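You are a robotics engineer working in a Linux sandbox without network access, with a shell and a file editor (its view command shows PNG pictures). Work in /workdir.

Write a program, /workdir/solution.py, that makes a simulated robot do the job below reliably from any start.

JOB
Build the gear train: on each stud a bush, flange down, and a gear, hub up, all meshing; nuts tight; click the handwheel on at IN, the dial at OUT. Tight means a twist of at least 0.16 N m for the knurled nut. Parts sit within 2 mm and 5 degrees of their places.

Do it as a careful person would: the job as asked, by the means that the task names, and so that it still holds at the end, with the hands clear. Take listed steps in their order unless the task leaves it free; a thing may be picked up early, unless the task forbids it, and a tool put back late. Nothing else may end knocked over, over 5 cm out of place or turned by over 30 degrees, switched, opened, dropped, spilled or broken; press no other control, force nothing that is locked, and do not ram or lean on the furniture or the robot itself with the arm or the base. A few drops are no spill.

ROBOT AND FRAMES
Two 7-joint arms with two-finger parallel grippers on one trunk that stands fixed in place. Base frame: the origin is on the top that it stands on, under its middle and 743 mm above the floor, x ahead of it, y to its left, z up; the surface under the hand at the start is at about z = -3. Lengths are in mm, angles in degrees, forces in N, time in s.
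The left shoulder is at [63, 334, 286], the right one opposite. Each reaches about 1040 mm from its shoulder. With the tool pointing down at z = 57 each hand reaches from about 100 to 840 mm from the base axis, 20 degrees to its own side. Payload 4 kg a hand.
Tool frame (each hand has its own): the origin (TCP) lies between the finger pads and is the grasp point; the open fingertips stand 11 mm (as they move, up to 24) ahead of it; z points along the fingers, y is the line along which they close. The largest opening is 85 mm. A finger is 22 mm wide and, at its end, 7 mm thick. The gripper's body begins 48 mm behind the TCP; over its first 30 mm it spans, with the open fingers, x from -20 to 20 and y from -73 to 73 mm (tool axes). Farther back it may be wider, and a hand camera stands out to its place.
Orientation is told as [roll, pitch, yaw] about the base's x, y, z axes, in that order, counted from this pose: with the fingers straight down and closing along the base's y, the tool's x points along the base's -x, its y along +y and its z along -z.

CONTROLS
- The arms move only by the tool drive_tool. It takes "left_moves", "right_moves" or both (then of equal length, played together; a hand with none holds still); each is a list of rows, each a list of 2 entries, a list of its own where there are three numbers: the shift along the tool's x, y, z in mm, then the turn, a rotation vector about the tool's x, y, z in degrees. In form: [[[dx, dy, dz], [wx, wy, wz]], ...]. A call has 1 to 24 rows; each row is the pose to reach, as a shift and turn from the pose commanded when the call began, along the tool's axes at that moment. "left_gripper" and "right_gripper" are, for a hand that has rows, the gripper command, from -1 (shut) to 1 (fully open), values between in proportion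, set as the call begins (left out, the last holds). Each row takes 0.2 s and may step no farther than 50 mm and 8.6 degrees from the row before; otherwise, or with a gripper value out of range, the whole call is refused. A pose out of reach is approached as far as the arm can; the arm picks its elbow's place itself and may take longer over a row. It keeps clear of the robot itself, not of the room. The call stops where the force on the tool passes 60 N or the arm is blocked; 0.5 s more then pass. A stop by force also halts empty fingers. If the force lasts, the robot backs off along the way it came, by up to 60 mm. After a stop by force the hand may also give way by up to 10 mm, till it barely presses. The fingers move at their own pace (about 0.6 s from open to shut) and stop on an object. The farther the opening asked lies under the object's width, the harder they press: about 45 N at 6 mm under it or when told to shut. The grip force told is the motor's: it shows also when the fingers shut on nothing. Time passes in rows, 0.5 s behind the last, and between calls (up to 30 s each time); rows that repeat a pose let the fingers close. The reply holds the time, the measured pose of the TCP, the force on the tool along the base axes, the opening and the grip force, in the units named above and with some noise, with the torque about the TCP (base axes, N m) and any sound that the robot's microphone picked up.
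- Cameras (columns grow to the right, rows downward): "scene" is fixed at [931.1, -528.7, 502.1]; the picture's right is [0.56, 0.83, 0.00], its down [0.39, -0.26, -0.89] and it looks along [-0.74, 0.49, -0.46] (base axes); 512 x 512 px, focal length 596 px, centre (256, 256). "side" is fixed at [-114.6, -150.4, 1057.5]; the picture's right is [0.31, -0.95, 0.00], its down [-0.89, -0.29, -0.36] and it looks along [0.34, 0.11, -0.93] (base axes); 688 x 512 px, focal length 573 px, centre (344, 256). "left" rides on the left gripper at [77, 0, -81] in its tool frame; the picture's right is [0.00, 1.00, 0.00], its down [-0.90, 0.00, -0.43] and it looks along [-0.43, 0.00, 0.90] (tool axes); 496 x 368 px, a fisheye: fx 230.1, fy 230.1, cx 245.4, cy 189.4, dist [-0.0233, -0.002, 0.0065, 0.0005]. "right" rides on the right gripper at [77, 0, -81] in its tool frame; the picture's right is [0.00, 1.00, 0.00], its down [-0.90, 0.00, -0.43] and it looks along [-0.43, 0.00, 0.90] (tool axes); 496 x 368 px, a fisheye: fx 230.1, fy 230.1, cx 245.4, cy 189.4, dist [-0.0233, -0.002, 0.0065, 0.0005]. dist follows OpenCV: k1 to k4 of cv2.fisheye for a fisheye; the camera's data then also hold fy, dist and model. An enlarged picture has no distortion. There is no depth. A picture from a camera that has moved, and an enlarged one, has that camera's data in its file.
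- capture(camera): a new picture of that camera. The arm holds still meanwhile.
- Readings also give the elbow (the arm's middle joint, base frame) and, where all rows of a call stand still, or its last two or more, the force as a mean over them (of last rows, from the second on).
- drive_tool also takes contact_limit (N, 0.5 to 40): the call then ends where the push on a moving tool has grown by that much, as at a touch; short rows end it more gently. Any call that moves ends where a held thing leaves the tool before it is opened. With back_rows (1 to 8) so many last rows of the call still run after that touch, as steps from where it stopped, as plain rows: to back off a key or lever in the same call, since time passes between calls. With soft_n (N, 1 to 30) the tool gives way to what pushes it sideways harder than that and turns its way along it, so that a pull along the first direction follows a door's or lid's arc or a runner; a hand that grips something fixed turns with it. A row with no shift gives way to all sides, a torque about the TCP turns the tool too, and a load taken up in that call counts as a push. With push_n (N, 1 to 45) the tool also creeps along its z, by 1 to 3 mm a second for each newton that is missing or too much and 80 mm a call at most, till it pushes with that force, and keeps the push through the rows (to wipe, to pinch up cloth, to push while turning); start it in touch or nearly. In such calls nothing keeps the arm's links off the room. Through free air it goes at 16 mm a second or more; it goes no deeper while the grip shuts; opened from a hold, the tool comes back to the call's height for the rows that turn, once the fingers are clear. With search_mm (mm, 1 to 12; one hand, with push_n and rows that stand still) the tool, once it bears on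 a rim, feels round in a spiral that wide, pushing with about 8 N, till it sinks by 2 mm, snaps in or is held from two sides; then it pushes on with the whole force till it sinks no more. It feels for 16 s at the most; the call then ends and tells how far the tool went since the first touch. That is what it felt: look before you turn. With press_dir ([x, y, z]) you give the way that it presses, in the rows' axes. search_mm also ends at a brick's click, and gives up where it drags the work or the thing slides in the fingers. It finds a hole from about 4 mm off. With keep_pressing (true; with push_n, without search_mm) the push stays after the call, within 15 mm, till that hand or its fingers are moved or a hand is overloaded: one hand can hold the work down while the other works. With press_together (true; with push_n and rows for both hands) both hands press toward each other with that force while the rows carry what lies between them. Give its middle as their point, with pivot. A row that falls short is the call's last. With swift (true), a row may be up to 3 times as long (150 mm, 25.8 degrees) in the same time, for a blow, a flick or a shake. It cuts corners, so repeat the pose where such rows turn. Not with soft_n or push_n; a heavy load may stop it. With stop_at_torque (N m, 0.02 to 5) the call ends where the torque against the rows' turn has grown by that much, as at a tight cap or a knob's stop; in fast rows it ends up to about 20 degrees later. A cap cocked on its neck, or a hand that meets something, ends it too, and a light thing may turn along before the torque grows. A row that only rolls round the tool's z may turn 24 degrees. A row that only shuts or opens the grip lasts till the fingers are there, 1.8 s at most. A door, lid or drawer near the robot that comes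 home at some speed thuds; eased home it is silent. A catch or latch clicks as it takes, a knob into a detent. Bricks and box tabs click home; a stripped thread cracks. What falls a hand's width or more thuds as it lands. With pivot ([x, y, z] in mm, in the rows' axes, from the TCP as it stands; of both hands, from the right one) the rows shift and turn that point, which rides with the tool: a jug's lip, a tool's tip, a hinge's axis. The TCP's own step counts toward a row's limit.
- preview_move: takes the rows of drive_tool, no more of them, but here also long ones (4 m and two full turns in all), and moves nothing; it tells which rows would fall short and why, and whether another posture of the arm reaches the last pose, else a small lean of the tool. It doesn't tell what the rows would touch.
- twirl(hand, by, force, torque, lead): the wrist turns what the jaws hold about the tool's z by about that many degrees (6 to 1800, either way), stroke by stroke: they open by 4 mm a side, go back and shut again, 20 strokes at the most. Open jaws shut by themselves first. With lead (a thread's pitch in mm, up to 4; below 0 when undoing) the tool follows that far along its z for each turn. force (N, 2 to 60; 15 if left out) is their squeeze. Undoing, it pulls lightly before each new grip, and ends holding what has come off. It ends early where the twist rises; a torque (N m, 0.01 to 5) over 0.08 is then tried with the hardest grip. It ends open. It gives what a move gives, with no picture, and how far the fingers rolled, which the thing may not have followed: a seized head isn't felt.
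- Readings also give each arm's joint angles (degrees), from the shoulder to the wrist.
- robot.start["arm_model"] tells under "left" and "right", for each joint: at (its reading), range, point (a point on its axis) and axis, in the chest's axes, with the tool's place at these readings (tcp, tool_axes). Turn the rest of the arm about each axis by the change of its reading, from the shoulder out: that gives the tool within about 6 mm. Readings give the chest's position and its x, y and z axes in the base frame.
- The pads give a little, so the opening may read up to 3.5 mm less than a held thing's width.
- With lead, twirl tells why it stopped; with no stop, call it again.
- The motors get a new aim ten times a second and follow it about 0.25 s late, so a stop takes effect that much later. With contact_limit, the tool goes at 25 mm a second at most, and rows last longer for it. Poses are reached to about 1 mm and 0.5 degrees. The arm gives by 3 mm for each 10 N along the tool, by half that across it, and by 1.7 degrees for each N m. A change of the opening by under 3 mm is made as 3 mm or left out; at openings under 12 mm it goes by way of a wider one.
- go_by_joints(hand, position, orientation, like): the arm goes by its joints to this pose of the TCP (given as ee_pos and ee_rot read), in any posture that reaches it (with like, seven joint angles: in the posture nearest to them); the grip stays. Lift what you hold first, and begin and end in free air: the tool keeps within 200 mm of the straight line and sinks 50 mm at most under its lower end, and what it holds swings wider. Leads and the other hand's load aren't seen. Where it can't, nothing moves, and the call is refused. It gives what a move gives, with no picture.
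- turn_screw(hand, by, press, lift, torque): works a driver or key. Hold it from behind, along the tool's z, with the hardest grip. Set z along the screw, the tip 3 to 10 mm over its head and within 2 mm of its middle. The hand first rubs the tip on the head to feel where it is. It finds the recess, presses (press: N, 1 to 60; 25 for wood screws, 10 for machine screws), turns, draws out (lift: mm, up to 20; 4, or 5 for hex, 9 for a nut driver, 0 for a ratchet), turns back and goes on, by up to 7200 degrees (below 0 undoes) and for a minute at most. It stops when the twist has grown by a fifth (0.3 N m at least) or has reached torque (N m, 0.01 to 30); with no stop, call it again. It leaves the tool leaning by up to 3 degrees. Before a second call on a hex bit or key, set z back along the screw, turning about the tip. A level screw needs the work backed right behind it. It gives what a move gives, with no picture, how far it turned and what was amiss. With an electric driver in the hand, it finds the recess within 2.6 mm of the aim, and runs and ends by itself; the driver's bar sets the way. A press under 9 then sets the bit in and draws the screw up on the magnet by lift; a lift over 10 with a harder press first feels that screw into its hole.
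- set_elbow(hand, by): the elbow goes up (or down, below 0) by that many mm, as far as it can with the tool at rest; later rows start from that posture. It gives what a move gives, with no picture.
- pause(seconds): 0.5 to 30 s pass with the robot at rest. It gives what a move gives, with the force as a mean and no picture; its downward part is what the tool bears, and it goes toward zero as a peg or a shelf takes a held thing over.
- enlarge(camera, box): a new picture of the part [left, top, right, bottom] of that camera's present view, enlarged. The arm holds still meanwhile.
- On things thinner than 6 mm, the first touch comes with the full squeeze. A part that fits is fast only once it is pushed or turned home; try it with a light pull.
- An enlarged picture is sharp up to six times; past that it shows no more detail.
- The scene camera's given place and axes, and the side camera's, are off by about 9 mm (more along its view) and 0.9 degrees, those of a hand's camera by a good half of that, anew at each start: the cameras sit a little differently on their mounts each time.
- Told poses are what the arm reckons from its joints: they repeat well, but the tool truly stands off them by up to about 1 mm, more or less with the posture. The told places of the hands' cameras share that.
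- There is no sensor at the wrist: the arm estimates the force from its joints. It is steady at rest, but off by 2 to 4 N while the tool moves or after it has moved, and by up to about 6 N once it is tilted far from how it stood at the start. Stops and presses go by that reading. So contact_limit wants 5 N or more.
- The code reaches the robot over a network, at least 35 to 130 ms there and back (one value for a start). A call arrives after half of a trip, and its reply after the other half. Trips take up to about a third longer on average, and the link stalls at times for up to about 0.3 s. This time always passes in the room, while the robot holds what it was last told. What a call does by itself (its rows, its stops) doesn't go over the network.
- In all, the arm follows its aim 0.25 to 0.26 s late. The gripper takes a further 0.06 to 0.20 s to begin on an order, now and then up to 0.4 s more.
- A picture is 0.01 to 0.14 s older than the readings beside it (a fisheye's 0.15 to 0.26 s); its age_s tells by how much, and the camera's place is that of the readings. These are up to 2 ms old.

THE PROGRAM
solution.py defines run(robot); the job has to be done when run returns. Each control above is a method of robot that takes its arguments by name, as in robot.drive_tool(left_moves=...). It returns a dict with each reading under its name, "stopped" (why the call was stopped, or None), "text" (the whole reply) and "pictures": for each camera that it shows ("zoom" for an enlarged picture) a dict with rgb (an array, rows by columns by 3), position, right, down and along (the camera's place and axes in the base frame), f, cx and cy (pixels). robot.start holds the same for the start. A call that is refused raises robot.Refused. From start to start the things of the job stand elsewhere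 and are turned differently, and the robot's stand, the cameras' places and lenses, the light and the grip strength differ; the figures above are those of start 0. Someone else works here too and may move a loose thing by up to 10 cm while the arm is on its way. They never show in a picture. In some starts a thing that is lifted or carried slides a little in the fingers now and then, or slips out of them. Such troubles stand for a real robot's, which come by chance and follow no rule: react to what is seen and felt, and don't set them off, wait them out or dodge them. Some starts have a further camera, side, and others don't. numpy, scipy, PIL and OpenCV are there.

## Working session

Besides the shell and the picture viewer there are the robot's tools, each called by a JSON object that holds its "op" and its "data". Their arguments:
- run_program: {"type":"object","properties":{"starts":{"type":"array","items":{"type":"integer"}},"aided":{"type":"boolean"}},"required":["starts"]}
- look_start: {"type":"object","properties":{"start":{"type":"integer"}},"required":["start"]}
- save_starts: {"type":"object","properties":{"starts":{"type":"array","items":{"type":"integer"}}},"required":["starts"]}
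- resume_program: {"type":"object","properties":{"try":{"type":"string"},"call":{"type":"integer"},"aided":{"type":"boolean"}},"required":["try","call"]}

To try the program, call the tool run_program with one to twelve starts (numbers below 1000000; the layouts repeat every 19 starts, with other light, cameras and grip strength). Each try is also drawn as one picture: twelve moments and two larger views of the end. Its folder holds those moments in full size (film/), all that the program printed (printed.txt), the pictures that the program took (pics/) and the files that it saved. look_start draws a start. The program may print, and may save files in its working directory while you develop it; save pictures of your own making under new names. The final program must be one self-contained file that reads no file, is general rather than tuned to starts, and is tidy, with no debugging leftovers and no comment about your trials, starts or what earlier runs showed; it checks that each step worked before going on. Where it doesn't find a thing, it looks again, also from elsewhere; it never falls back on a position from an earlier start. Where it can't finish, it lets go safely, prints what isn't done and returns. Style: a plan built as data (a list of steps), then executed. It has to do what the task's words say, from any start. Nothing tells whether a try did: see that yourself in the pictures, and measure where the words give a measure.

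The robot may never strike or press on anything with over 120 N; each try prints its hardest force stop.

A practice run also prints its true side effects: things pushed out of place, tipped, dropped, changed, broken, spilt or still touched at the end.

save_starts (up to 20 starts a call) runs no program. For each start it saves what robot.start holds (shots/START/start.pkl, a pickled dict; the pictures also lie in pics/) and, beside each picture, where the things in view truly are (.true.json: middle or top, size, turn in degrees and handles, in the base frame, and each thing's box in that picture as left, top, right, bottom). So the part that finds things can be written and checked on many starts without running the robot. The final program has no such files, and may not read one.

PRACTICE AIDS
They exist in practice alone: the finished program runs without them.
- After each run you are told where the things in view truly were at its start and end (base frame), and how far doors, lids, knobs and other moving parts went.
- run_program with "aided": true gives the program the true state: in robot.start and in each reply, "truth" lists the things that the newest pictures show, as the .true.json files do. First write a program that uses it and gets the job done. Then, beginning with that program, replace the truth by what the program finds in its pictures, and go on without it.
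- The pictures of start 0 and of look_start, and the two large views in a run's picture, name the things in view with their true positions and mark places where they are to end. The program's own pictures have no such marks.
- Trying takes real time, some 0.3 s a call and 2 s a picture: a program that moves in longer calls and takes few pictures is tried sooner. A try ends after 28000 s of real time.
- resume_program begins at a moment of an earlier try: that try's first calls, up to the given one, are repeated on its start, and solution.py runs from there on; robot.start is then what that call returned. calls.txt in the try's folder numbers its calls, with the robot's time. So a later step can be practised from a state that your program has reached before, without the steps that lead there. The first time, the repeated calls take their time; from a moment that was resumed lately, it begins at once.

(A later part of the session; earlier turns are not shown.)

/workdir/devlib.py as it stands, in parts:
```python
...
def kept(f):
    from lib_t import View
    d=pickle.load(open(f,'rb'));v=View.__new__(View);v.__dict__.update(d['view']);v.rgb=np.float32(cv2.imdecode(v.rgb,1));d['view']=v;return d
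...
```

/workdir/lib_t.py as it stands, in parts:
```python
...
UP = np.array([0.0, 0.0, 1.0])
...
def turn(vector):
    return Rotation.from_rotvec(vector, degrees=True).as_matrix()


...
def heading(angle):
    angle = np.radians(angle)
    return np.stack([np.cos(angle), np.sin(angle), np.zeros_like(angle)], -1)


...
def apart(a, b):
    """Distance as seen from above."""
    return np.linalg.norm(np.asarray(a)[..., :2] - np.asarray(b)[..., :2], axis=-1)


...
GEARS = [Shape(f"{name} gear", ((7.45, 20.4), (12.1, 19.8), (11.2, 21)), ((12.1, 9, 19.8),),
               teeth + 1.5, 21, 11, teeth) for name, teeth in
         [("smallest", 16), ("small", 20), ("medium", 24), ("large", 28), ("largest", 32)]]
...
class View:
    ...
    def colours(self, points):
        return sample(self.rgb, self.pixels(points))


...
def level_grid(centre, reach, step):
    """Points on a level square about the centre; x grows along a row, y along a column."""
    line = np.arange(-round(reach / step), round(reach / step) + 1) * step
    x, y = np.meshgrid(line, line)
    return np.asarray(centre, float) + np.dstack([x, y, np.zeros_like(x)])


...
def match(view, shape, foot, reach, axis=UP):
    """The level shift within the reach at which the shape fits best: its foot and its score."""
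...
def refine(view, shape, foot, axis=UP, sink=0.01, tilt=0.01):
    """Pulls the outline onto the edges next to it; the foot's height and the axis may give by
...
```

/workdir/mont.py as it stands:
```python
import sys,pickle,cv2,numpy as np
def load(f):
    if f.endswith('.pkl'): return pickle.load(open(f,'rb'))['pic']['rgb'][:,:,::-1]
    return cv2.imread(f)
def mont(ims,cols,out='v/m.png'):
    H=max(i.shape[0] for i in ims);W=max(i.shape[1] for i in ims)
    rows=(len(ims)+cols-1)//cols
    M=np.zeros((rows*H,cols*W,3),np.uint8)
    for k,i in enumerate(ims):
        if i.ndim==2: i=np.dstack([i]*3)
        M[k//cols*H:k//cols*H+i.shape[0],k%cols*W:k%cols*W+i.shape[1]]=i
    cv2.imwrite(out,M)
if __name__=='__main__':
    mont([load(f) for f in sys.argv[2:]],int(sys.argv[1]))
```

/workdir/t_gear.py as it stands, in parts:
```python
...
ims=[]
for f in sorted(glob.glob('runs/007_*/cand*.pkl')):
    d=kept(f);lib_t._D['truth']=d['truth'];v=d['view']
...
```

```bash
cd /workdir; grep -v "recognise\|sight" runs/009_start10/log.txt | sed 's/array//g' | cut -c1-300 | head -150
```

```text
[320 354s] ===== gear on stud 1
[322 358s] take smallest gear left [ 247.97 -157.93   -6.6 ] lean 0.0 40.44
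[332 367s] load smallest gear 23.7 [-0.34 -0.07 34.41] [-0.39 -0.01 34.42] 0.85 0.88 free [-1.11 -0.02 35.17] [ 0.  0. -1.] 0.9 true [('smallest train gear', ([-0.14,  0.14, 33.8 ]), 0, -9.0)]
[333 368s]    drive_tool {'stopped': 'stopped in row 3 (left hand): the held thing left the tool (M)'}
[340 376s] lower 36 [ 0.42 -0.11 35.98] [-2.3  1.9  0.2] [-0.42 -0.6   0.1 ]
[341 377s] TROUBLE gear on stud 1 the smallest gear is not in the fingers
[342 379s] ===== gear on stud 1
[375 404s] take smallest gear left [ 248.38 -156.76   -6.6 ] lean 0.0 42.94
[385 413s] load smallest gear 23.1 [-0.36 -0.23 34.31] [-0.49 -0.15 34.31] 0.83 0.88 free [-1.04 -0.08 34.84] [ 0.  0. -1.] 0.88 true [('smallest train gear', ([ 0.4 ,  0.14, 33.7 ]), 0, -17.0)]
[393 423s] lower 36 [ 0.1   0.15 36.28] [ 0.9 -0.2 -1. ] [-0.12 -0.1  -0.21]
[395 424s] load smallest gear 23.1 [-0.49 -0.15 34.31] [ 1.8  -0.3  34.32] 0.76 0.52 free [-1.57 -0.56 37.33] [ 0.04  0.02 -1.  ] 0.6 true [('smallest train gear', ([ 1.01,  0.06, 37.  ]), 1, 59.0)]
[396 426s] lower 29 [ 0.35 -0.   29.18] [-1.5  2.4 -1.5] [-0.57 -0.43 -0.13]
[397 427s]    drive_tool {'stopped': "stopped in row 6 (left hand): TOUCH"}
[397 427s] lower 2 [ 0.43 -0.86 24.98] [-1.6 -0.8 -0.8] [-0.19 -0.35 -0.04]
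[398 428s] step [ 0.43 -0.76 24.98] [-3.1 -1.7  6.3] 23.1
[399 429s] step [ 0.57 -1.03 23.89] [-5.2  0.2 10.7] 23.1
[400 430s] step [ 0.47 -1.23 23.39] [-5.6  0.9 16.3] 23.1
[401 430s] step [ 0.57 -1.03 21.39] [-5.1  0.6 17.6] 23.1
[402 431s] step [ 0.79 -1.08 20.08] [-6.   1.6 23.3] 23.1
[403 432s] step [ 0.55 -0.79 17.99] [-5.4  0.3 25. ] 23.1
[404 433s] step [ 0.95 -0.79 14.89] [-6.1  1.2 22.8] 23.1
[405 434s] step [ 0.45 -0.8  11.98] [-7.2  2.4 25.6] 23.1
[406 434s] step [ 0.39 -0.98  9.48] [-7.5  0.8 23.9] 23.1
[407 435s] step [ 0.49 -1.18  5.48] [-7.3  1.  24.5] 23.1
[408 436s] step [ 0.55 -1.09  4.39] [-8.2  0.8 29.5] 23.1
[409 437s] step [ 0.55 -1.19  4.09] [-9.7  1.3 36. ] 23.1
[411 438s] [('smallest train gear', ([ 1.18,  0.03, 32.7 ]), 0, 60.0), ('gear bush', ([ 1.43,  1.  , 35.7 ]), 0, 23.0)]
[416 442s] left at [ 0.45 -1.19  4.09] [('smallest train gear', [411.0, 229.0, 31.0], [21.0, 42.0], 0), ('gear bush', [411.0, 229.0, 30.0], [18.0, 42.0], 0)] [411.49 229.44  15.3 ]
[417 443s] ===== gear on stud 2
[422 453s] take large gear left [  66.55 -180.59   -6.6 ] lean 0.0 41.99
[432 462s] load large gear 23.1 [ 0.02 -0.18 34.61] [-0.14 -0.23 34.61] 0.7 0.77 free [-0.76 -0.23 35.33] [ 0.  0. -1.] 0.81 true [('large train gear', ([ 0.79,  0.28, 34.  ]), 0, -88.0)]
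[433 463s]    drive_tool {'stopped': 'stopped in row 3 (left hand): the held thing left the tool (M)'}
[441 474s] lower 48.6 [ 0.51 -0.4  48.59] [-1.6  0.2  0.6] [-0.33 -0.5  -0.06]
[442 475s] TROUBLE gear on stud 2 the large gear is not in the fingers
[443 476s] ===== gear on stud 2
[548 579s] take large gear left [  60.94 -179.31   -6.6 ] lean 0.0 42.36
[558 588s] load large gear 23.1 [-0.58 -0.3  34.41] [-0.52 -0.31 34.41] 0.7 0.73 free [-1.29 -0.3  35.34] [-0.  0. -1.] 0.78 true [('large train gear', ([ 0.01,  0.19, 33.8 ]), 0, -90.0)]
[568 602s] lower 48.6 [-0.17 -0.44 48.18] [-2.   2.8 -2.2] [-0.63 -0.48 -0.03]
[570 603s] load large gear 23.1 [-0.52 -0.31 34.41] [-0.24  0.11 34.42] 0.71 0.78 free [-1.2   0.11 35.37] [ 0.  0. -1.] 0.81 true [('large train gear', ([ 0.14,  0.04, 34.5 ]), 0, -15.0)]
[571 604s] lower 41.6 [ 0.42  0.08 41.48] [-1.   1.3 -2.4] [-0.41 -0.5  -0.1 ]
[572 607s]    drive_tool {'stopped': "stopped in row 13 (left hand): TOUCH"}
[572 607s] lower 2 [ 0.26 -0.42 24.28] [ 0.   2.4 -3.6] [-0.55 -0.16 -0.01]
[573 608s] step [ 0.42 -0.22 23.28] [0.4 2.5 1.7] 23.1
[574 609s] step [ 0.32 -0.42 22.68] [-0.7  3.2  7.2] 23.1
[575 610s] step [ 0.42 -0.12 20.58] [-0.7  2.2  9.7] 23.1
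[576 610s] step [ 0.72 -0.22 18.68] [-3.7  3.2 14.8] 23.1
[577 611s] step [ 0.42 -0.22 18.08] [-5.1  2.9 18.7] 23.1
[578 612s] step [ 0.42 -0.22 16.28] [-5.4  4.4 20.2] 23.1
[579 613s] step [ 0.42 -0.42 12.68] [-6.1  3.4 20.6] 23.1
[580 614s] step [ 0.38 -0.4  12.08] [-6.8  3.7 26. ] 23.1
[581 614s] step [ 0.4  -0.32 11.78] [-9.2  3.7 32.6] 23.1
[582 615s] step [ 0.36 -0.3  11.58] [-10.7   4.6  40.2] 23.1
[583 616s] step [ 0.66 -0.16 11.58] [-11.8   3.1  44.7] 23.1
[585 617s] [('gear bush', ([-0.15,  1.3 , 43.3 ]), 0, 55.0), ('large train gear', ([ 0.77,  1.25, 35.29]), 3, -15.0)]
[589 620s] step [-0.11 -0.32 11.78] [-1.3  1.4 -1.4] 23.1
[590 621s] step [ 0.05 -0.35 11.78] [-2.5  1.8  4.7] 23.1
[591 622s] step [-0.05 -0.61 11.58] [-3.9  1.9 11.8] 23.1
[592 622s] step [ 0.36 -0.67 11.18] [-5.6  2.8 18.8] 23.1
[593 623s] step [-0.14 -0.47  8.88] [-4.3  2.4 18.8] 23.1
[594 624s] step [ 0.16 -0.47  5.68] [-5.   4.9 17.5] 23.1
[595 625s] step [ 0.32 -0.47  4.18] [-6.1  3.6 23. ] 23.1
[596 626s] step [ 0.32 -0.47  3.98] [-7.7  4.2 30.5] 23.1
[597 626s] step [ 0.32 -0.47  3.98] [-9.2  4.9 37.8] 23.1
[598 627s] step [ 0.32 -0.47  3.98] [-10.8   5.6  45.2] 23.1
[600 628s] [('gear bush', ([-0.68,  0.9 , 35.7 ]), 0, 61.0), ('large train gear', ([-0.68,  0.9 , 33.7 ]), 0, -9.0)]
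[605 632s] left at [-0.11 -0.22  3.98] [('gear bush', [401.0, 186.0, 30.0], [18.0, 42.0], 0), ('large train gear', [401.0, 186.0, 31.0], [21.0, 42.0], 0)] [401.51 186.11  15.3 ]
[606 633s] ===== gear on stud 3
[608 637s] take small gear left [363.82 418.57  -6.6 ] lean 0.0 50.85
[618 646s] load small gear 23.7 [-0.08  0.41 34.71] [-0.16  0.12 34.72] 0.86 0.81 free [-1.16  0.11 35.83] [ 0.  0. -1.] 0.91 true [('small train gear', ([ 0.27,  0.41, 34.1 ]), 0, 176.0)]
[626 655s] lower 48.6 [-0.15 -0.6  48.67] [-0.9  0.6 -0.9] [-0.16 -0.26 -0.03]
[628 656s] load small gear 23.7 [-0.16  0.12 34.72] [-0.78  0.03 34.73] 0.74 0.83 free [-1.64  0.11 35.65] [ 0. -0. -1.] 0.84 true [('small train gear', ([-0.  ,  0.56, 35.  ]), 0, 71.0)]
[629 658s] lower 41.6 [ 0.2   0.19 41.37] [ 0.3  1.5 -1.6] [-0.35 -0.16 -0.1 ]
[630 661s]    drive_tool {'stopped': "stopped in row 14 (left hand): TOUCH"}
[630 661s] lower 2 [ 0.53  0.1  20.37] [-2.1 -0.2 -1.3] [-0.23 -0.41 -0.07]
[631 662s] step [ 0.83  0.1  20.37] [-2.6  1.9  4.4] 23.7
[632 663s] step [ 0.98 -0.07 19.07] [-2.7  2.8 10.4] 23.7
[633 664s] step [ 1.08 -0.07 18.07] [-3.7  2.9 14.9] 23.7
[634 665s] step [ 1.19 -0.11 16.08] [-2.3  3.8 19.1] 23.1
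[635 666s] step [ 1.17  0.11 11.97] [-2.1  2.4 15.5] 23.1
[636 667s] step [1.12 0.04 8.88] [-1.7  3.  14.3] 23.1
[637 668s] step [ 1.27 -0.09  6.17] [-1.2  3.5 15.1] 23.1
[638 669s] step [1.42 0.34 4.78] [-2.6  3.3 20.6] 23.1
[639 670s] step [ 1.09 -0.01  3.88] [-4.4  4.5 27.3] 23.1
[640 670s] step [ 1.09 -0.01  3.88] [-5.2  5.2 33.6] 23.1
[641 672s] step [ 1.09 -0.01  3.88] [-6.2  6.1 41.7] 23.1
[642 672s] step [1.14 0.02 3.88] [-7.1  7.1 49.9] 23.1
[644 674s] [('small train gear', ([-0.21,  0.34, 33.9 ]), 0, 73.0), ('gear bush', ([ 0.67,  0.85, 35.89]), 0, 31.0)]
[649 677s] left at [ 0.86 -0.15  4.17] [('small train gear', [356.0, 167.0, 31.0], [21.0, 42.0], 0), ('gear bush', [356.0, 168.0, 30.0], [18.0, 42.0], 0)] [356.51 168.    15.3 ]
[650 678s] ===== gear on stud 4
[652 682s] take largest gear left [634.54 524.28  -6.6 ] lean 0.0 43.08
[662 692s] load largest gear 23.9 [ 0.24  0.46 34.21] [-0.7  -0.05 34.21] 0.71 0.81 free [-1.22 -0.11 34.79] [ 0.  0. -1.] 0.86 true [('largest train gear', ([ 0.68,  0.6 , 33.6 ]), 0, 4.0)]
[668 699s] lower 48.6 [-0.57 -0.36 48.68] [-2.9  1.1 -2.3] [-0.28 -0.36  0.08]
[670 700s] load largest gear 23.9 [-0.7  -0.05 34.21] [-1.1  -0.25 34.22] 0.73 0.86 free [-1.64 -0.18 34.86] [ 0. -0. -1.] 0.9 true [('largest train gear', ([ 0.14,  0.47, 33.6 ]), 0, -71.0)]
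[671 702s] lower 41.6 [-0.43  0.05 41.88] [-1.8  1.7 -2. ] [-0.34 -0.48  0.  ]
[672 705s]    drive_tool {'stopped': "stopped in row 13 (left hand): TOUCH"}
[672 705s] lower 2 [ 0.31 -0.36 22.38] [-2.3  0.3 -2. ] [-0.1  -0.41 -0.03]
[673 706s] step [ 0.67 -0.55 22.38] [-2.6  1.3  6.1] 23.9
[674 706s] step [ 0.58 -0.82 21.58] [-1.4  2.4  9.6] 23.9
[675 707s] step [ 0.9  -1.07 20.38] [-2.1  1.1 14.1] 23.9
[676 708s] step [ 0.95 -0.76 18.48] [-1.1  2.4 15.8] 23.9
[677 709s] step [ 1.15 -0.76 17.58] [-1.4  2.4 21.1] 23.9
[678 710s] step [ 1.25 -0.56 14.58] [-4.1  3.  22.2] 23.9
[679 710s] step [ 1.4  -0.49 12.89] [-4.4  2.9 27. ] 23.9
[680 711s] step [ 1.31 -0.4  12.69] [-5.   2.9 31.8] 23.9
[681 712s] step [ 1.48 -0.4  12.19] [-5.7  3.5 39.1] 23.9
[682 712s] step [ 1.43 -0.33 11.8 ] [-6.5  4.  46.1] 23.9
[684 714s] [('gear bush', ([ 0.61,  0.28, 43.21]), 0, -164.0), ('largest train gear', ([ 0.75, -0.48, 34.19]), 2, -70.0)]
[688 717s] step [ 1.37 -0.22 12.08] [-0.6  2.7 -2.4] 23.9
[689 718s] step [ 1.3  -0.24 12.08] [0.9 2.2 3.4] 23.9
[690 718s] step [ 1.35 -0.66 11.68] [-0.1  2.8  9.8] 23.9
[691 719s] step [ 1.32 -0.69 11.68] [-1.5  4.2 18.1] 23.9
[692 720s] step [ 1.12 -0.69 10.08] [-2.4  5.7 22.8] 23.9
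[693 721s] step [ 1.42 -0.69  7.48] [-7.4  7.  22.9] 23.9
[694 721s] step [ 1.22 -0.99  4.28] [-4.7  6.3 22.9] 23.9
[695 722s] step [ 1.2  -0.94  4.18] [-6.2  7.7 32.1] 23.9
[696 723s] step [ 1.26 -1.02  4.18] [-7.2  8.8 39.8] 23.9
[697 724s] step [ 1.26 -1.02  4.18] [-8.3  9.8 47.6] 23.9
[699 725s] [('gear bush', ([-0.06,  1.29, 35.7 ]), 0, -159.0), ('largest train gear', ([ 0.27,  0.35, 32.7 ]), 0, -65.0)]
[704 729s] left at [ 0.81 -0.93  4.28] [('gear bush', [349.0, 116.0, 30.0], [18.0, 42.0], 0), ('largest train gear', [349.0, 115.0, 31.0], [21.0, 42.0], 0)] [349.21 115.97  15.3 ]
[705 730s] ===== gear on stud 5
[712 746s] take medium gear right [221.42 251.29  -6.6 ] lean 0.0 45.72
[722 755s] load medium gear 23.1 [-0.33 -0.66 35.  ] [-0.32 -0.53 35.  ] 0.83 0.73 free [ 0.54 -0.43 34.03] [-0.01 -0.01 -1.  ] 0.7 true [('medium train gear', ([ 0.84, -0.68, 34.4 ]), 0, -32.0)]
[728 762s] lower 36 [ 0.   -0.   35.11] [ 0.6 -0.5 -2.8] [ 0.12  0.23 -0.23]
[730 763s] load medium gear 23.1 [-0.32 -0.53 35.  ] [ 2.39 -0.63 35.  ] 0.67 0.47 free [ 0.02 -0.82 37.9 ] [ 0.02  0.01 -1.  ] 0.7 true [('medium train gear', ([ 1.67, -0.19, 39.5 ]), 0, -16.0)]
[731 764s] lower 29 [-0.28 -0.28 28.96] [-1.4 -1.7 -2.3] [ 0.36  0.08 -0.05]
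[732 766s]    drive_tool {'stopped': "stopped in row 6 (right hand): TOUCH"}
[732 766s] lower 2 [ 0.02  0.22 25.16] [ 0.1 -2.1 -0.7] [ 0.39  0.24 -0.14]
[733 774s]    drive_tool {'stopped': 'stopped in row 1 (right hand): it sank and bears again, or is held from two sides (M)', 'the right tool went since the first touch': [0.1, 1.5, -0.9]}
[733 774s] search [ 0.02  0.93 24.26]
[734 775s] step [ 0.12  1.03 24.26] [-1.5 -2.5  5.4] 23.1
[735 776s] step [ 0.12  1.13 24.16] [-2.4 -4.2 11.2] 23.1
[736 777s] step [ 1.12  1.03 23.06] [-1.5 -5.6 13.3] 23.1
[737 778s] step [ 3.22  0.9  20.66] [ 1.2 -6.  12.9] 23.1
[738 779s] step [ 3.18  1.33 19.86] [ 0.  -7.7 19.8] 23.1
[739 780s] step [ 3.28  1.13 18.76] [ 0.  -8.6 23. ] 23.1
[740 781s] step [ 2.98  1.03 17.66] [-0.5 -8.9 25.1] 23.1
[741 782s] step [ 2.52  0.96 16.36] [-2.2 -9.5 29.1] 23.1
[742 783s] step [ 2.05  1.06 15.76] [ -2.3 -10.2  32.4] 23.1
[743 784s] step [ 1.89  1.06 15.26] [ -3.3 -11.8  37.7] 23.1
[744 785s] step [ 1.89  1.27 14.66] [ -3.8 -12.7  41.8] 23.1
[745 786s] step [ 1.62  1.2  12.56] [ -4.3 -14.8  45.9] 23.1
[747 787s] [('gear bush', ([-0.72, -0.28, 46.91]), 0, 14.0), ('medium train gear', ([-0.73, -0.11, 38.91]), 8, -16.0)]
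[751 790s] step [ 1.53  1.13 13.26] [-0.6 -5.6  2. ] 23.1
[752 791s] step [ 1.47  1.29 13.16] [-0.9 -6.4  6.5] 23.1
[753 792s] step [ 1.27  1.29 12.76] [-1.4 -7.6  9.7] 23.1
[754 793s] step [ 1.2   1.49 12.36] [-3.4 -9.5 16.2] 23.1
[755 794s] step [ 1.24  1.58 12.06] [ -4.1 -11.2  21.9] 23.1
[756 795s] step [ 1.6   1.29 10.66] [ -4.2 -12.5  25. ] 23.1
[757 796s] step [1.49 1.35 9.86] [ -5.  -14.   30.4] 23.1
[758 797s] step [1.49 1.35 9.46] [ -5.7 -15.3  34.5] 23.1
```

```bash
cd /workdir && grep -v "recognise\|sight" runs/009_start10/log.txt | sed 's/array//g' | cut -c1-330 | tail -n +151
```

```text
[759 798s] step [1.52 1.51 9.06] [ -6.5 -17.2  40.5] 23.1
[760 799s] step [1.5  1.88 8.17] [ -9.4 -19.7  44.8] 23.1
[762 800s] [('gear bush', ([-0.89,  0.45, 42.8 ]), 0, 20.0), ('medium train gear', ([-0.7 , -0.41, 33.79]), 1, -9.0)]
[766 804s] step [1.23 1.83 8.26] [ 0.1 -5.2 -0.7] 23.1
[767 804s] step [1.29 1.84 8.16] [-0.9 -7.   5.2] 23.1
[768 806s] step [1.34 1.92 8.16] [-2.  -8.9 11.1] 23.1
[769 806s] step [1.18 1.9  8.06] [ -2.9 -10.6  16.8] 23.1
[770 807s] step [0.99 1.84 6.16] [ -3.7 -10.9  19.3] 23.1
[771 808s] step [1.18 2.   3.66] [ -4.8 -10.5  18.6] 23.1
[772 809s] step [0.98 1.7  0.86] [ -4.2 -10.9  20. ] 23.1
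[773 810s] step [1.07 1.77 0.76] [ -5.2 -12.8  26.3] 23.1
[774 811s] step [1.07 1.77 0.76] [ -6.  -15.8  30.9] 23.1
[775 812s] step [1.07 1.77 0.76] [ -7.  -17.7  37. ] 23.1
[776 813s] step [1.07 1.77 0.76] [ -7.6 -19.6  42.7] 23.1
[777 814s] step [1.15 1.83 0.76] [ -8.6 -21.5  48.8] 23.1
[779 815s] [('gear bush', ([-0.56,  0.33, 35.31]), 0, 26.0), ('medium train gear', ([-0.35, -0.63, 33.3 ]), 1, -3.0)]
[784 820s] left at [1.03 1.52 0.66] [('gear bush', [300.0, 88.0, 30.0], [18.0, 42.0], 0), ('medium train gear', [300.0, 88.0, 31.0], [21.0, 42.0], 0)] [300.01  87.42  15.4 ]
[785 821s] ===== nut tight on stud 2
[787 824s] take nut right [204.42 183.72  -6.6 ] lean 0.0 39.26
[797 834s] load nut 22.9 [-0.28 -0.58 28.49] [-0.27 -0.86 28.49] 0.79 0.69 free [-0.2  -0.87 28.06] [ 0.02 -0.   -1.  ] 0.69 true [('knurled nut', ([ 0.67, -0.13, 27.9 ]), 0, 115.0)]
[802 841s] lower 48.6 [-0.18 -0.06 48.41] [ 0.2 -1.  -2.3] [ 0.16  0.13 -0.18]
[804 842s] load nut 22.9 [-0.27 -0.86 28.49] [-0.51 -0.31 28.49] 0.69 0.54 free [-1.06 -0.46 28.26] [ 0.04  0.   -1.  ] 0.55 true [('knurled nut', ([ 0.59,  0.83, 28.2 ]), 0, 130.0)]
[805 843s] lower 41.6 [-0.06  0.41 41.41] [ 0.4  0.4 -1. ] [ 0.06  0.11 -0.04]
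[806 845s]    drive_tool {'stopped': "stopped in row 9 (right hand): TOUCH"}
[806 845s] lower 28 [ 0.14 -0.49 37.51] [-0.3 -1.1 -0.6] [ 0.16  0.14 -0.08]
[807 902s]    twirl {'fingers rolled': 720.0, 'strokes': 6}
[807 902s] twirl 0]]
fingers rolled: 720.0
strokes: 6 [-0.39 -0.74 36.21] [-1.3 -1.7 -1. ] 34.3 [ 53.2  53.5  -6.7  64.8   5.9  61.2 -15.3]
[809 903s] [('knurled nut', ([ 0.17,  0.36, 32.1 ]), 0, 127.0)]
[810 961s]    twirl {'fingers rolled': 720.0, 'strokes': 6}
[810 961s] twirl 0]]
fingers rolled: 720.0
strokes: 6 [-0.99 -1.13 33.12] [ 0.  -2.2 -0.4] 34.3 [ 52.3  53.7  -8.4  65.2   7.2  60.7 -16.3]
[812 962s] [('knurled nut', ([ 0.88,  0.52, 32.01]), 0, 121.0)]
[813 1021s]    twirl {'fingers rolled': 720.0, 'strokes': 6}
[813 1021s] twirl 0]]
fingers rolled: 720.0
strokes: 6 [-1.23 -1.18 29.32] [ 0.9 -2.5 -1.7] 34.3 [ 51.9  54.   -8.8  65.6   7.2  60.1 -16.7]
[815 1022s] [('gear bush', ([ 0.81,  1.1 , 55.2 ]), 0, 61.0), ('large train gear', ([ 0.85,  1.04, 52.2 ]), 0, -9.0), ('knurled nut', ([ 1.12,  0.62, 30.21]), 0, 119.0)]
[816 1039s]    twirl {'stopped': 'the twist at the wrist rose to the torque asked for', 'fingers rolled': 135.0, 'strokes': 3}
[816 1039s] twirl 0]]
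fingers rolled: 135.0
strokes: 3
stopped: the twist at the wrist rose to the torque asked for [-0.53  0.47 28.84] [ 0.1 -0.4 -0.6] 34.3 [  64.2   53.9   17.4   66.6  -17.3   60.8 -112.4]
[818 1040s] [('gear bush', ([ 1.68, -0.71, 54.68]), 0, 61.0), ('large train gear', ([ 1.6 , -0.73, 51.68]), 0, -9.0), ('knurled nut', ([ 1.05, -0.88, 30.69]), 0, -52.0)]
[822 1043s] left at [-0.53  0.47 28.84] [('gear bush', [401.0, 186.0, 30.0], [18.0, 42.0], 0), ('large train gear', [401.0, 186.0, 31.0], [21.0, 42.0], 0), ('knurled nut', [401.0, 186.0, 50.0], [42.0, 58.0], 0)] [400.41 186.69  15.4 ]
[823 1044s] ===== nut tight on stud 3
[825 1048s] take nut right [404.13 -74.38  -6.6 ] lean 0.0 45.75
[835 1057s] load nut 22.9 [-0.37 -0.13 27.3 ] [-0.39 -0.43 27.29] 0.77 0.76 free [-0.18 -0.49 26.75] [ 0.01  0.   -1.  ] 0.8 true [('knurled nut', ([ 0.32, -0.43, 26.7 ]), 0, -168.0)]
[840 1064s] lower 48.6 [-0.12 -0.44 47.81] [ 0.6 -2.  -1.4] [0.31 0.15 0.07]
[842 1065s] load nut 22.9 [-0.39 -0.43 27.29] [ 0.27 -0.21 27.29] 0.73 0.5 free [ 1.92 -0.54 25.1 ] [-0.    0.01 -1.  ] 0.64 true [('knurled nut', ([ 1.25,  0.4 , 27.1 ]), 0, -93.0)]
[843 1066s] lower 41.6 [-0.66 -0.06 41.11] [ 0.6 -2.4 -1.6] [ 0.3   0.11 -0.12]
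[844 1070s]    drive_tool {'stopped': "stopped in row 13 (right hand): TOUCH"}
[844 1070s] lower 28 [-0.56 -0.16 34.21] [-0.2 -1.  -2. ] [ 0.25 -0.13 -0.08]
[845 1130s]    twirl {'fingers rolled': 850.0, 'strokes': 6}
[845 1130s] twirl 0]]
fingers rolled: 850.0
strokes: 6 [-0.39 -0.79 30.22] [-0.1 -0.7 -1.4] 34.8 [  76.3   52.6   33.9   75.5  -30.6   61.3 -168.5]
[847 1131s] [('small train gear', ([-0.97, -0.58, 51.89]), 0, 74.0), ('gear bush', ([-0.99, -0.59, 54.89]), 0, 31.0), ('knurled nut', ([-0.79, -0.49, 25.89]), 0, 136.0)]
[848 1201s]    twirl {'fingers rolled': 900.0, 'strokes': 6}
[848 1201s] twirl 0]]
fingers rolled: 900.0
strokes: 6 [ 0.29 -0.21 27.61] [-0.4 -0.9 -2. ] 34.8 [  77.2   52.5   34.7   76.9  -31.4   59.5 -168. ]
[850 1202s] [('small train gear', ([ 0.35, -0.27, 49.3 ]), 0, 74.0), ('gear bush', ([ 0.39, -0.26, 52.3 ]), 0, 31.0), ('knurled nut', ([ 0.07, -0.35, 26.3 ]), 0, -45.0)]
[851 1251s]    twirl {'stopped': 'the twist at the wrist rose to the torque asked for', 'fingers rolled': 398.0, 'strokes': 5}
[851 1251s] twirl 0]]
fingers rolled: 398.0
strokes: 5
stopped: the twist at the wrist rose to the torque asked for [ 0.41  0.07 25.91] [ 0.1 -1.7 -1.4] 34.3 [ 53.6  50.5 -10.8  74.8  10.   55.6 -13.9]
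[853 1252s] [('small train gear', ([ 0.06,  0.08, 47.6 ]), 0, 74.0), ('gear bush', ([ 0.06,  0.08, 50.6 ]), 0, 31.0), ('knurled nut', ([ 0.06,  0.08, 26.6 ]), 0, -103.0)]
[857 1255s] left at [ 0.41  0.17 25.91] [('small train gear', [356.0, 168.0, 31.0], [21.0, 42.0], 0), ('gear bush', [356.0, 168.0, 30.0], [18.0, 42.0], 0), ('knurled nut', [356.0, 168.0, 50.0], [42.0, 58.0], 0)] [355.48 168.16  15.4 ]
[858 1256s] ===== nut tight on stud 4
[860 1260s] take nut right [ 386.96 -121.02   -6.6 ] lean 0.0 47.18
[870 1269s] load nut 22.9 [-0.69 -0.26 27.29] [-0.66 -0.76 27.29] 0.77 0.72 free [ 0.   -1.11 26.3 ] [ 0.01  0.02 -1.  ] 0.69 true [('knurled nut', ([ 0.47,  0.76, 26.7 ]), 0, -9.0)]
[875 1275s] lower 48.6 [ 0.24 -0.08 48.01] [-1.3 -2.  -0.7] [ 0.22 -0.18  0.14]
[877 1276s] load nut 22.9 [-0.66 -0.76 27.29] [-0.72 -0.41 27.29] 0.65 0.42 free [-0.83 -0.32 26.94] [ 0.03 -0.01 -1.  ] 0.52 true [('knurled nut', ([ 0.75,  0.62, 26.6 ]), 0, 20.0)]
[878 1277s] lower 41.6 [-0.47 -0.17 41.91] [-0.3 -0.9 -1.3] [ 0.28  0.   -0.13]
[879 1280s]    drive_tool {'stopped': "stopped in row 8 (right hand): TOUCH"}
[879 1280s] lower 28 [-0.8   0.07 37.21] [-1.  -2.6 -0.9] [ 0.35  0.01 -0.17]
[880 1341s]    twirl {'fingers rolled': 910.0, 'strokes': 6}
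[880 1341s] twirl 0]]
fingers rolled: 910.0
strokes: 6 [ 0.28 -0.12 34.11] [-0.4 -1.1 -0.6] 34.3 [  80.3   49.    41.1   87.4  -35.7   57.4 -174.5]
[882 1342s] [('knurled nut', ([-0.85, -0.28, 29.8 ]), 0, -164.0)]
[883 1412s]    twirl {'fingers rolled': 900.0, 'strokes': 6}
[883 1412s] twirl 0]]
fingers rolled: 900.0
strokes: 6 [-0.07  0.15 31.91] [-1.8 -1.1 -0.7] 34.3 [  79.1   48.9   39.7   87.3  -35.6   57.3 -174.4]
[885 1413s] [('gear bush', ([-1.15, -0.85, 56.59]), 0, -159.0), ('largest train gear', ([-1.13, -0.84, 54.59]), 2, -66.0), ('knurled nut', ([-0.92, -0.67, 30.59]), 0, 19.0)]
[886 1474s]    twirl {'stopped': 'the twist at the wrist rose to the torque asked for', 'fingers rolled': 553.0, 'strokes': 6}
[886 1474s] twirl 0]]
fingers rolled: 553.0
strokes: 6
stopped: the twist at the wrist rose to the torque asked for [-1.4  -0.21 30.13] [-1.2 -1.2 -1. ] 34.3 [ 55.5  44.6  -2.   85.7   1.2  50.4 -41.8]
[888 1475s] [('gear bush', ([ 1.42, -0.25, 54.78]), 0, -159.0), ('largest train gear', ([ 1.39, -0.24, 52.78]), 2, -66.0), ('knurled nut', ([ 1.05, -0.21, 30.79]), 0, -179.0)]
[892 1478s] left at [-1.4  -0.21 30.13] [('gear bush', [349.0, 116.0, 30.0], [18.0, 42.0], 0), ('largest train gear', [349.0, 116.0, 31.0], [20.0, 43.0], 2), ('knurled nut', [349.0, 116.0, 50.0], [42.0, 58.0], 0)] [348.69 115.95  15.4 ]
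[893 1479s] ===== handwheel on at IN
[900 1500s] take handwheel left [623.23  85.77  -6.6 ] lean 0.0 50.21
[910 1509s] load handwheel 49.1 [ 0.05  0.06 25.82] [-0.03 -0.08 25.83] 0.65 0.58 free [-0.69 -0.03 26.45] [ 0.01 -0.   -1.  ] 0.62 true [('handwheel', ([ 0.31,  0.74, 25.2 ]), 0, 29.0)]
[915 1516s] lower 36 [-0.29 -0.12 35.97] [1.1 0.7 1.2] [-0.18  0.07 -0.05]
[917 1518s] load handwheel 49.1 [-0.03 -0.08 25.83] [-0.34 -0.1  25.83] 0.72 0.61 free [-0.91 -0.08 26.28] [ 0.01 -0.   -1.  ] 0.63 true [('handwheel', ([ 0.36,  0.02, 25.  ]), 0, 29.0)]
[918 1519s] lower 29 [ 0.26  0.   28.56] [-1.3  0.6 -0.9] [-0.36 -0.47 -0.09]
[919 1521s]    drive_tool {'stopped': "stopped in row 9 (left hand): TOUCH"}
[919 1521s] lower 16 [ 0.48 -0.26 20.96] [-1.4  1.7  0.9] [-0.32 -0.32 -0.28]
[920 1522s] step [ 0.58 -0.26 20.86] [-2.2  1.9  5.1] 49.1
[921 1523s] step [ 0.72 -0.38 20.86] [-1.8  2.3  9.3] 49.1
[922 1524s] step [ 0.92 -0.38 20.76] [-2.8  2.7 14.2] 49.1
[923 1524s] step [ 1.02 -0.38 20.66] [-3.9  3.2 18.9] 49.1
[924 1525s] step [ 1.18 -0.47 20.76] [-5.2  3.5 23.4] 49.1
[925 1526s]    drive_tool {'heard': 'snap'}
[925 1526s] step [ 0.82 -0.18 19.56] [-5.1  3.  24.2] 49.1
[927 1527s] [('smallest train gear', ([ 0.02,  0.09, 39.7 ]), 0, 59.0), ('gear bush', ([ 0.51,  0.97, 42.7 ]), 0, 23.0), ('handwheel', ([ 0.04,  0.04, 24.7 ]), 0, 29.0)]
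[932 1531s] left at [ 0.42 -0.28 19.56] [('smallest train gear', [411.0, 229.0, 31.0], [21.0, 42.0], 0), ('gear bush', [411.0, 229.0, 30.0], [18.0, 42.0], 0), ('handwheel', [411.0, 229.0, 57.0], [36.0, 79.0], 0)] [411.49 229.44  15.3 ]
[933 1532s] ===== dial on at OUT
[935 1536s] take dial left [ 296.47 -111.     -6.6 ] lean 0.0 41.28
[945 1545s] load dial 43.7 [-0.04  0.11 26.3 ] [-0.06 -0.05 26.3 ] 0.78 0.73 free [ 0.17 -0.06 26.11] [-0.  0. -1.] 0.73 true [('dial', ([ 0.99,  0.53, 25.7 ]), 0, 41.0)]
[950 1551s] lower 36 [ 0.12  0.18 35.7 ] [-1.2  1.9  0.3] [-0.41 -0.28 -0.12]
[952 1552s] load dial 43.7 [-0.06 -0.05 26.3 ] [-0.35 -0.27 26.29] 0.79 0.76 free [ 0.   -0.29 25.93] [-0.  0. -1.] 0.75 true [('dial', ([ 0.43,  0.21, 25.8 ]), 0, 56.0)]
[953 1553s] lower 29 [ 0.16 -0.12 29.11] [0.  0.3 0.2] [-0.1  -0.27 -0.22]
[954 1556s]    drive_tool {'stopped': "stopped in row 9 (left hand): TOUCH"}
[954 1556s] lower 16 [ 0.29 -0.06 21.51] [-1.   2.8  1.6] [-0.45 -0.4  -0.03]
[955 1557s] step [ 0.49 -0.16 21.41] [-1.3  3.3  5.7] 43.7
[956 1557s] step [ 0.65 -0.28 21.41] [-2.1  4.2 11. ] 43.7
[957 1558s] step [ 0.71 -0.3  21.31] [-1.3  5.2 15.3] 43.7
[958 1559s] step [ 0.75 -0.37 21.21] [-2.   5.9 20.3] 43.7
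[959 1560s]    drive_tool {'heard': 'snap'}
[959 1560s] step [ 0.61  0.1  20.11] [-1.7  6.8 23.7] 43.7
[961 1561s] [('gear bush', ([ 1.3 ,  0.68, 43.7 ]), 0, 26.0), ('medium train gear', ([ 0.43,  0.18, 40.7 ]), 0, -3.0), ('dial', ([ 0.43,  0.21, 25.7 ]), 0, 56.0)]
[966 1565s] left at [ 0.59  0.14 20.21] [('gear bush', [299.0, 88.0, 30.0], [18.0, 42.0], 0), ('medium train gear', [300.0, 88.0, 31.0], [21.0, 42.0], 0), ('dial', [300.0, 88.0, 46.0], [36.0, 56.0], 0)] [300.33  87.84  15.3 ]
[967 1566s] real time 1922.89
```

```bash
cd /workdir && cat > t_phase.py <<'E'
from devlib import *
import lib_t
from lib_t import *
import glob,sys,time
def tooth_bearing(view, shape, foot):
    angles = np.linspace(0, 360, 12 * shape.teeth, endpoint=False)
    tips, beyond = (np.log(view.colours(foot + 4.5 * UP + (shape.teeth + out) * heading(angles)) + 25) for out in (0.6, 4.5))
    d = np.linalg.norm(tips - beyond, axis=1)
    d = d / (ndimage.uniform_filter1d(d, 24, mode='wrap') + 0.05)
    beat = np.mean(d * np.exp(1j * shape.teeth * np.radians(angles)))
    return np.angle(beat, deg=True) / shape.teeth, abs(beat)
for f in sorted(glob.glob('runs/009_*/cand*.pkl'))+sorted(glob.glob('runs/009_*/done*.pkl')):
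    d=kept(f);v=d['view']
    T=[t for t in d['truth'] if 'train gear' in t['name'] and apart(t['centre'],d['foot'])<6]
    if not T or np.linalg.norm(v.place-d['foot'])>220 or ('name' in d and 'gear' not in d['name']): continue
    g=[g for g in GEARS if g.name.split()[0]==T[0]['name'].split()[0]][0]
    foot=d['stud']+5*UP if 'stud' in d else d['foot']
    b,a=tooth_bearing(v,g,foot)
    print(f[-13:],g.teeth,T[0]['yaw'],round(((b-T[0]['yaw'])*g.teeth+180)%360-180),round(a,2))
print([t for t in d['truth'] if 'nut' in t['name']][:1])
E
python t_phase.py
```

```text
cand_0325.pkl 16 -9.0 169 0.02
cand_0329.pkl 16 -9.0 -149 0.07
cand_0378.pkl 16 -17.0 51 0.04
cand_0382.pkl 16 -17.0 -57 0.02
cand_0425.pkl 28 -88.0 16 0.1
cand_0429.pkl 28 -88.0 173 0.04
cand_0551.pkl 28 -90.0 7 0.09
cand_0555.pkl 28 -90.0 167 0.04
cand_0611.pkl 20 176.0 -27 0.06
cand_0615.pkl 20 176.0 -50 0.04
cand_0655.pkl 32 4.0 -18 0.07
cand_0659.pkl 32 4.0 -152 0.06
cand_0715.pkl 24 -32.0 -6 0.11
cand_0719.pkl 24 -32.0 -129 0.03
done_0416.pkl 16 59.0 -99 0.06
done_0605.pkl 28 -9.0 -46 0.07
done_0649.pkl 20 73.0 155 0.02
done_0704.pkl 32 -65.0 -143 0.02
done_0784.pkl 24 -3.0 -76 0.06
[{'name': 'knurled nut', 'centre': [356.0, 168.0, 50.0], 'size': [23.0, 23.0, 16.0], 'yaw': -103.0, 'tilt': 0, 'foot_top_z': [42.0, 58.0]}]
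```

```bash
cd /workdir && cat > t_phase.py <<'E'
from devlib import *
import lib_t
from lib_t import *
import glob,sys,time
D=[]
for f in sorted(glob.glob('runs/00[89]_*/cand*.pkl'))+sorted(glob.glob('runs/009_*/done*.pkl'))+sorted(glob.glob('runs/007_*/cand*.pkl')):
    d=kept(f);v=d['view'];foot=d.get('foot',d.get('place'))
    T=[t for t in d['truth'] if 'train gear' in t['name'] and apart(t['centre'],foot)<16]
    if not T or ('name' in d and 'gear' not in d['name']): continue
    dist=np.linalg.norm(v.place-foot)
    if dist<150 or (dist>220 and '007' not in f): continue
    g=[g for g in GEARS if g.name.split()[0]==T[0]['name'].split()[0]][0]
    foot=np.r_[foot[:2],T[0]['foot_top_z'][0]-.4]
    foot=refine(v,g,match(v,g,foot,20)[0])[0]
    D.append((f,v,g,foot,T[0]['yaw']))
pickle.dump([(f,v.__dict__,g.teeth,foot,y) for f,v,g,foot,y in D[:0]],open('/tmp/D.pkl','wb'))
def ring(v,g,foot,r,z,a): return np.log(v.colours(foot+z*UP+(g.teeth+r)*heading(a))+25)
def rep(name,fn):
    o=[]
    for f,v,g,foot,y in D:
        a=np.linspace(0,360,24*g.teeth,endpoint=False)
        d=fn(v,g,foot,a); d=d/(ndimage.uniform_filter1d(d,48,mode='wrap')+.03)
        o.append(np.mean(d*np.exp(1j*g.teeth*np.radians(a-y))))
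    o=np.array(o);print(name,np.round(np.angle(o*np.sign(o.mean().real),deg=True)).astype(int),round(o.mean().real,2),round(abs(o).min(),2))
for r in (-1.8,-1):
  for z in (8.5,9): rep(f'face {r} {z}',lambda v,g,f,a:np.linalg.norm(ring(v,g,f,r,z,a)-ring(v,g,f,-3.4,z,a),axis=1))
for r in (-1,0,.8):
  for z in (8,9): rep(f'grad {r} {z}',lambda v,g,f,a:np.linalg.norm(ring(v,g,f,r,z,a+20/g.teeth)-ring(v,g,f,r,z,a-20/g.teeth),axis=1))
ims=[]
for f,v,g,foot,y in D[1::4]:
    G=foot+9*UP+level_grid([0,0,0],36,.15)@turn(y*UP).T
    im=np.uint8(v.colours(G)[...,::-1]).copy();cv2.line(im,(240,240),(480,240),(255,0,0));ims.append(im)
mont(ims[:6],3)
E
python t_phase.py
```

```text
face -1.8 8.5 [ -3   8   2  -2  11   6 -14   3   4   9 -15   9   6   6 -12  12  -4  23   0   3   8   9 -34  -9   8] -0.25 0.1
face -1.8 9 [ -7  -6   5 -10  10   6 -20   1   7   7 -19   8   7   4 -14   7  -6  23   2   3  10   8 -40  -5   7] -0.23 0.08
face -1 8.5 [-35  -1   3  -6  11   5 -44   1   4   9 -13  10   6   1 -13   5  -4  23   2   4   9   8 -30   0   8] -0.24 0.1
face -1 9 [-41   6   6  -9   9   5 -53   3   6   7 -16   8   7   4 -15   4  -5  23   3   8   8   9 -50  -1   7] -0.22 0.09
grad -1 8 [ 22 -12  -8 -16   4   9  18   7 -13  -9  -8   8  11  27  -3  62   3  12   8  -4  23   5  85   3   4] 0.15 0.05
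grad -1 9 [26 39 -5 -3 12  7 30 34 -9  4  1 14 12 69  9 54  4 14  5  0 23 -1 27 -8  4] 0.16 0.03
grad 0 8 [  8   8  -5  -2  16   6   6   0 -11  11  -9  15   9  44  -1  25  -1  15   1  -3  16   6   4 -26   4] 0.22 0.13
grad 0 9 [ 11   2  -4  -3  17   6  13  -2  -7  15  -4  16   9  47   4  34  -1  17   2   4  17   5  -2 -22   4] 0.25 0.14
grad 0.8 8 [ -6   3  -2   0  20   5  -5  -4  -3  16  -9  18   7  16  -5  25   0  17  -2   5  10   8 -10 -22   4] 0.31 0.16
grad 0.8 9 [  8   7  -3   0  20   5   7  -5  -2  19  -6  18   7  16  -1  24  -1  19  -1   3  10   6 -13 -21   4] 0.33 0.21
```

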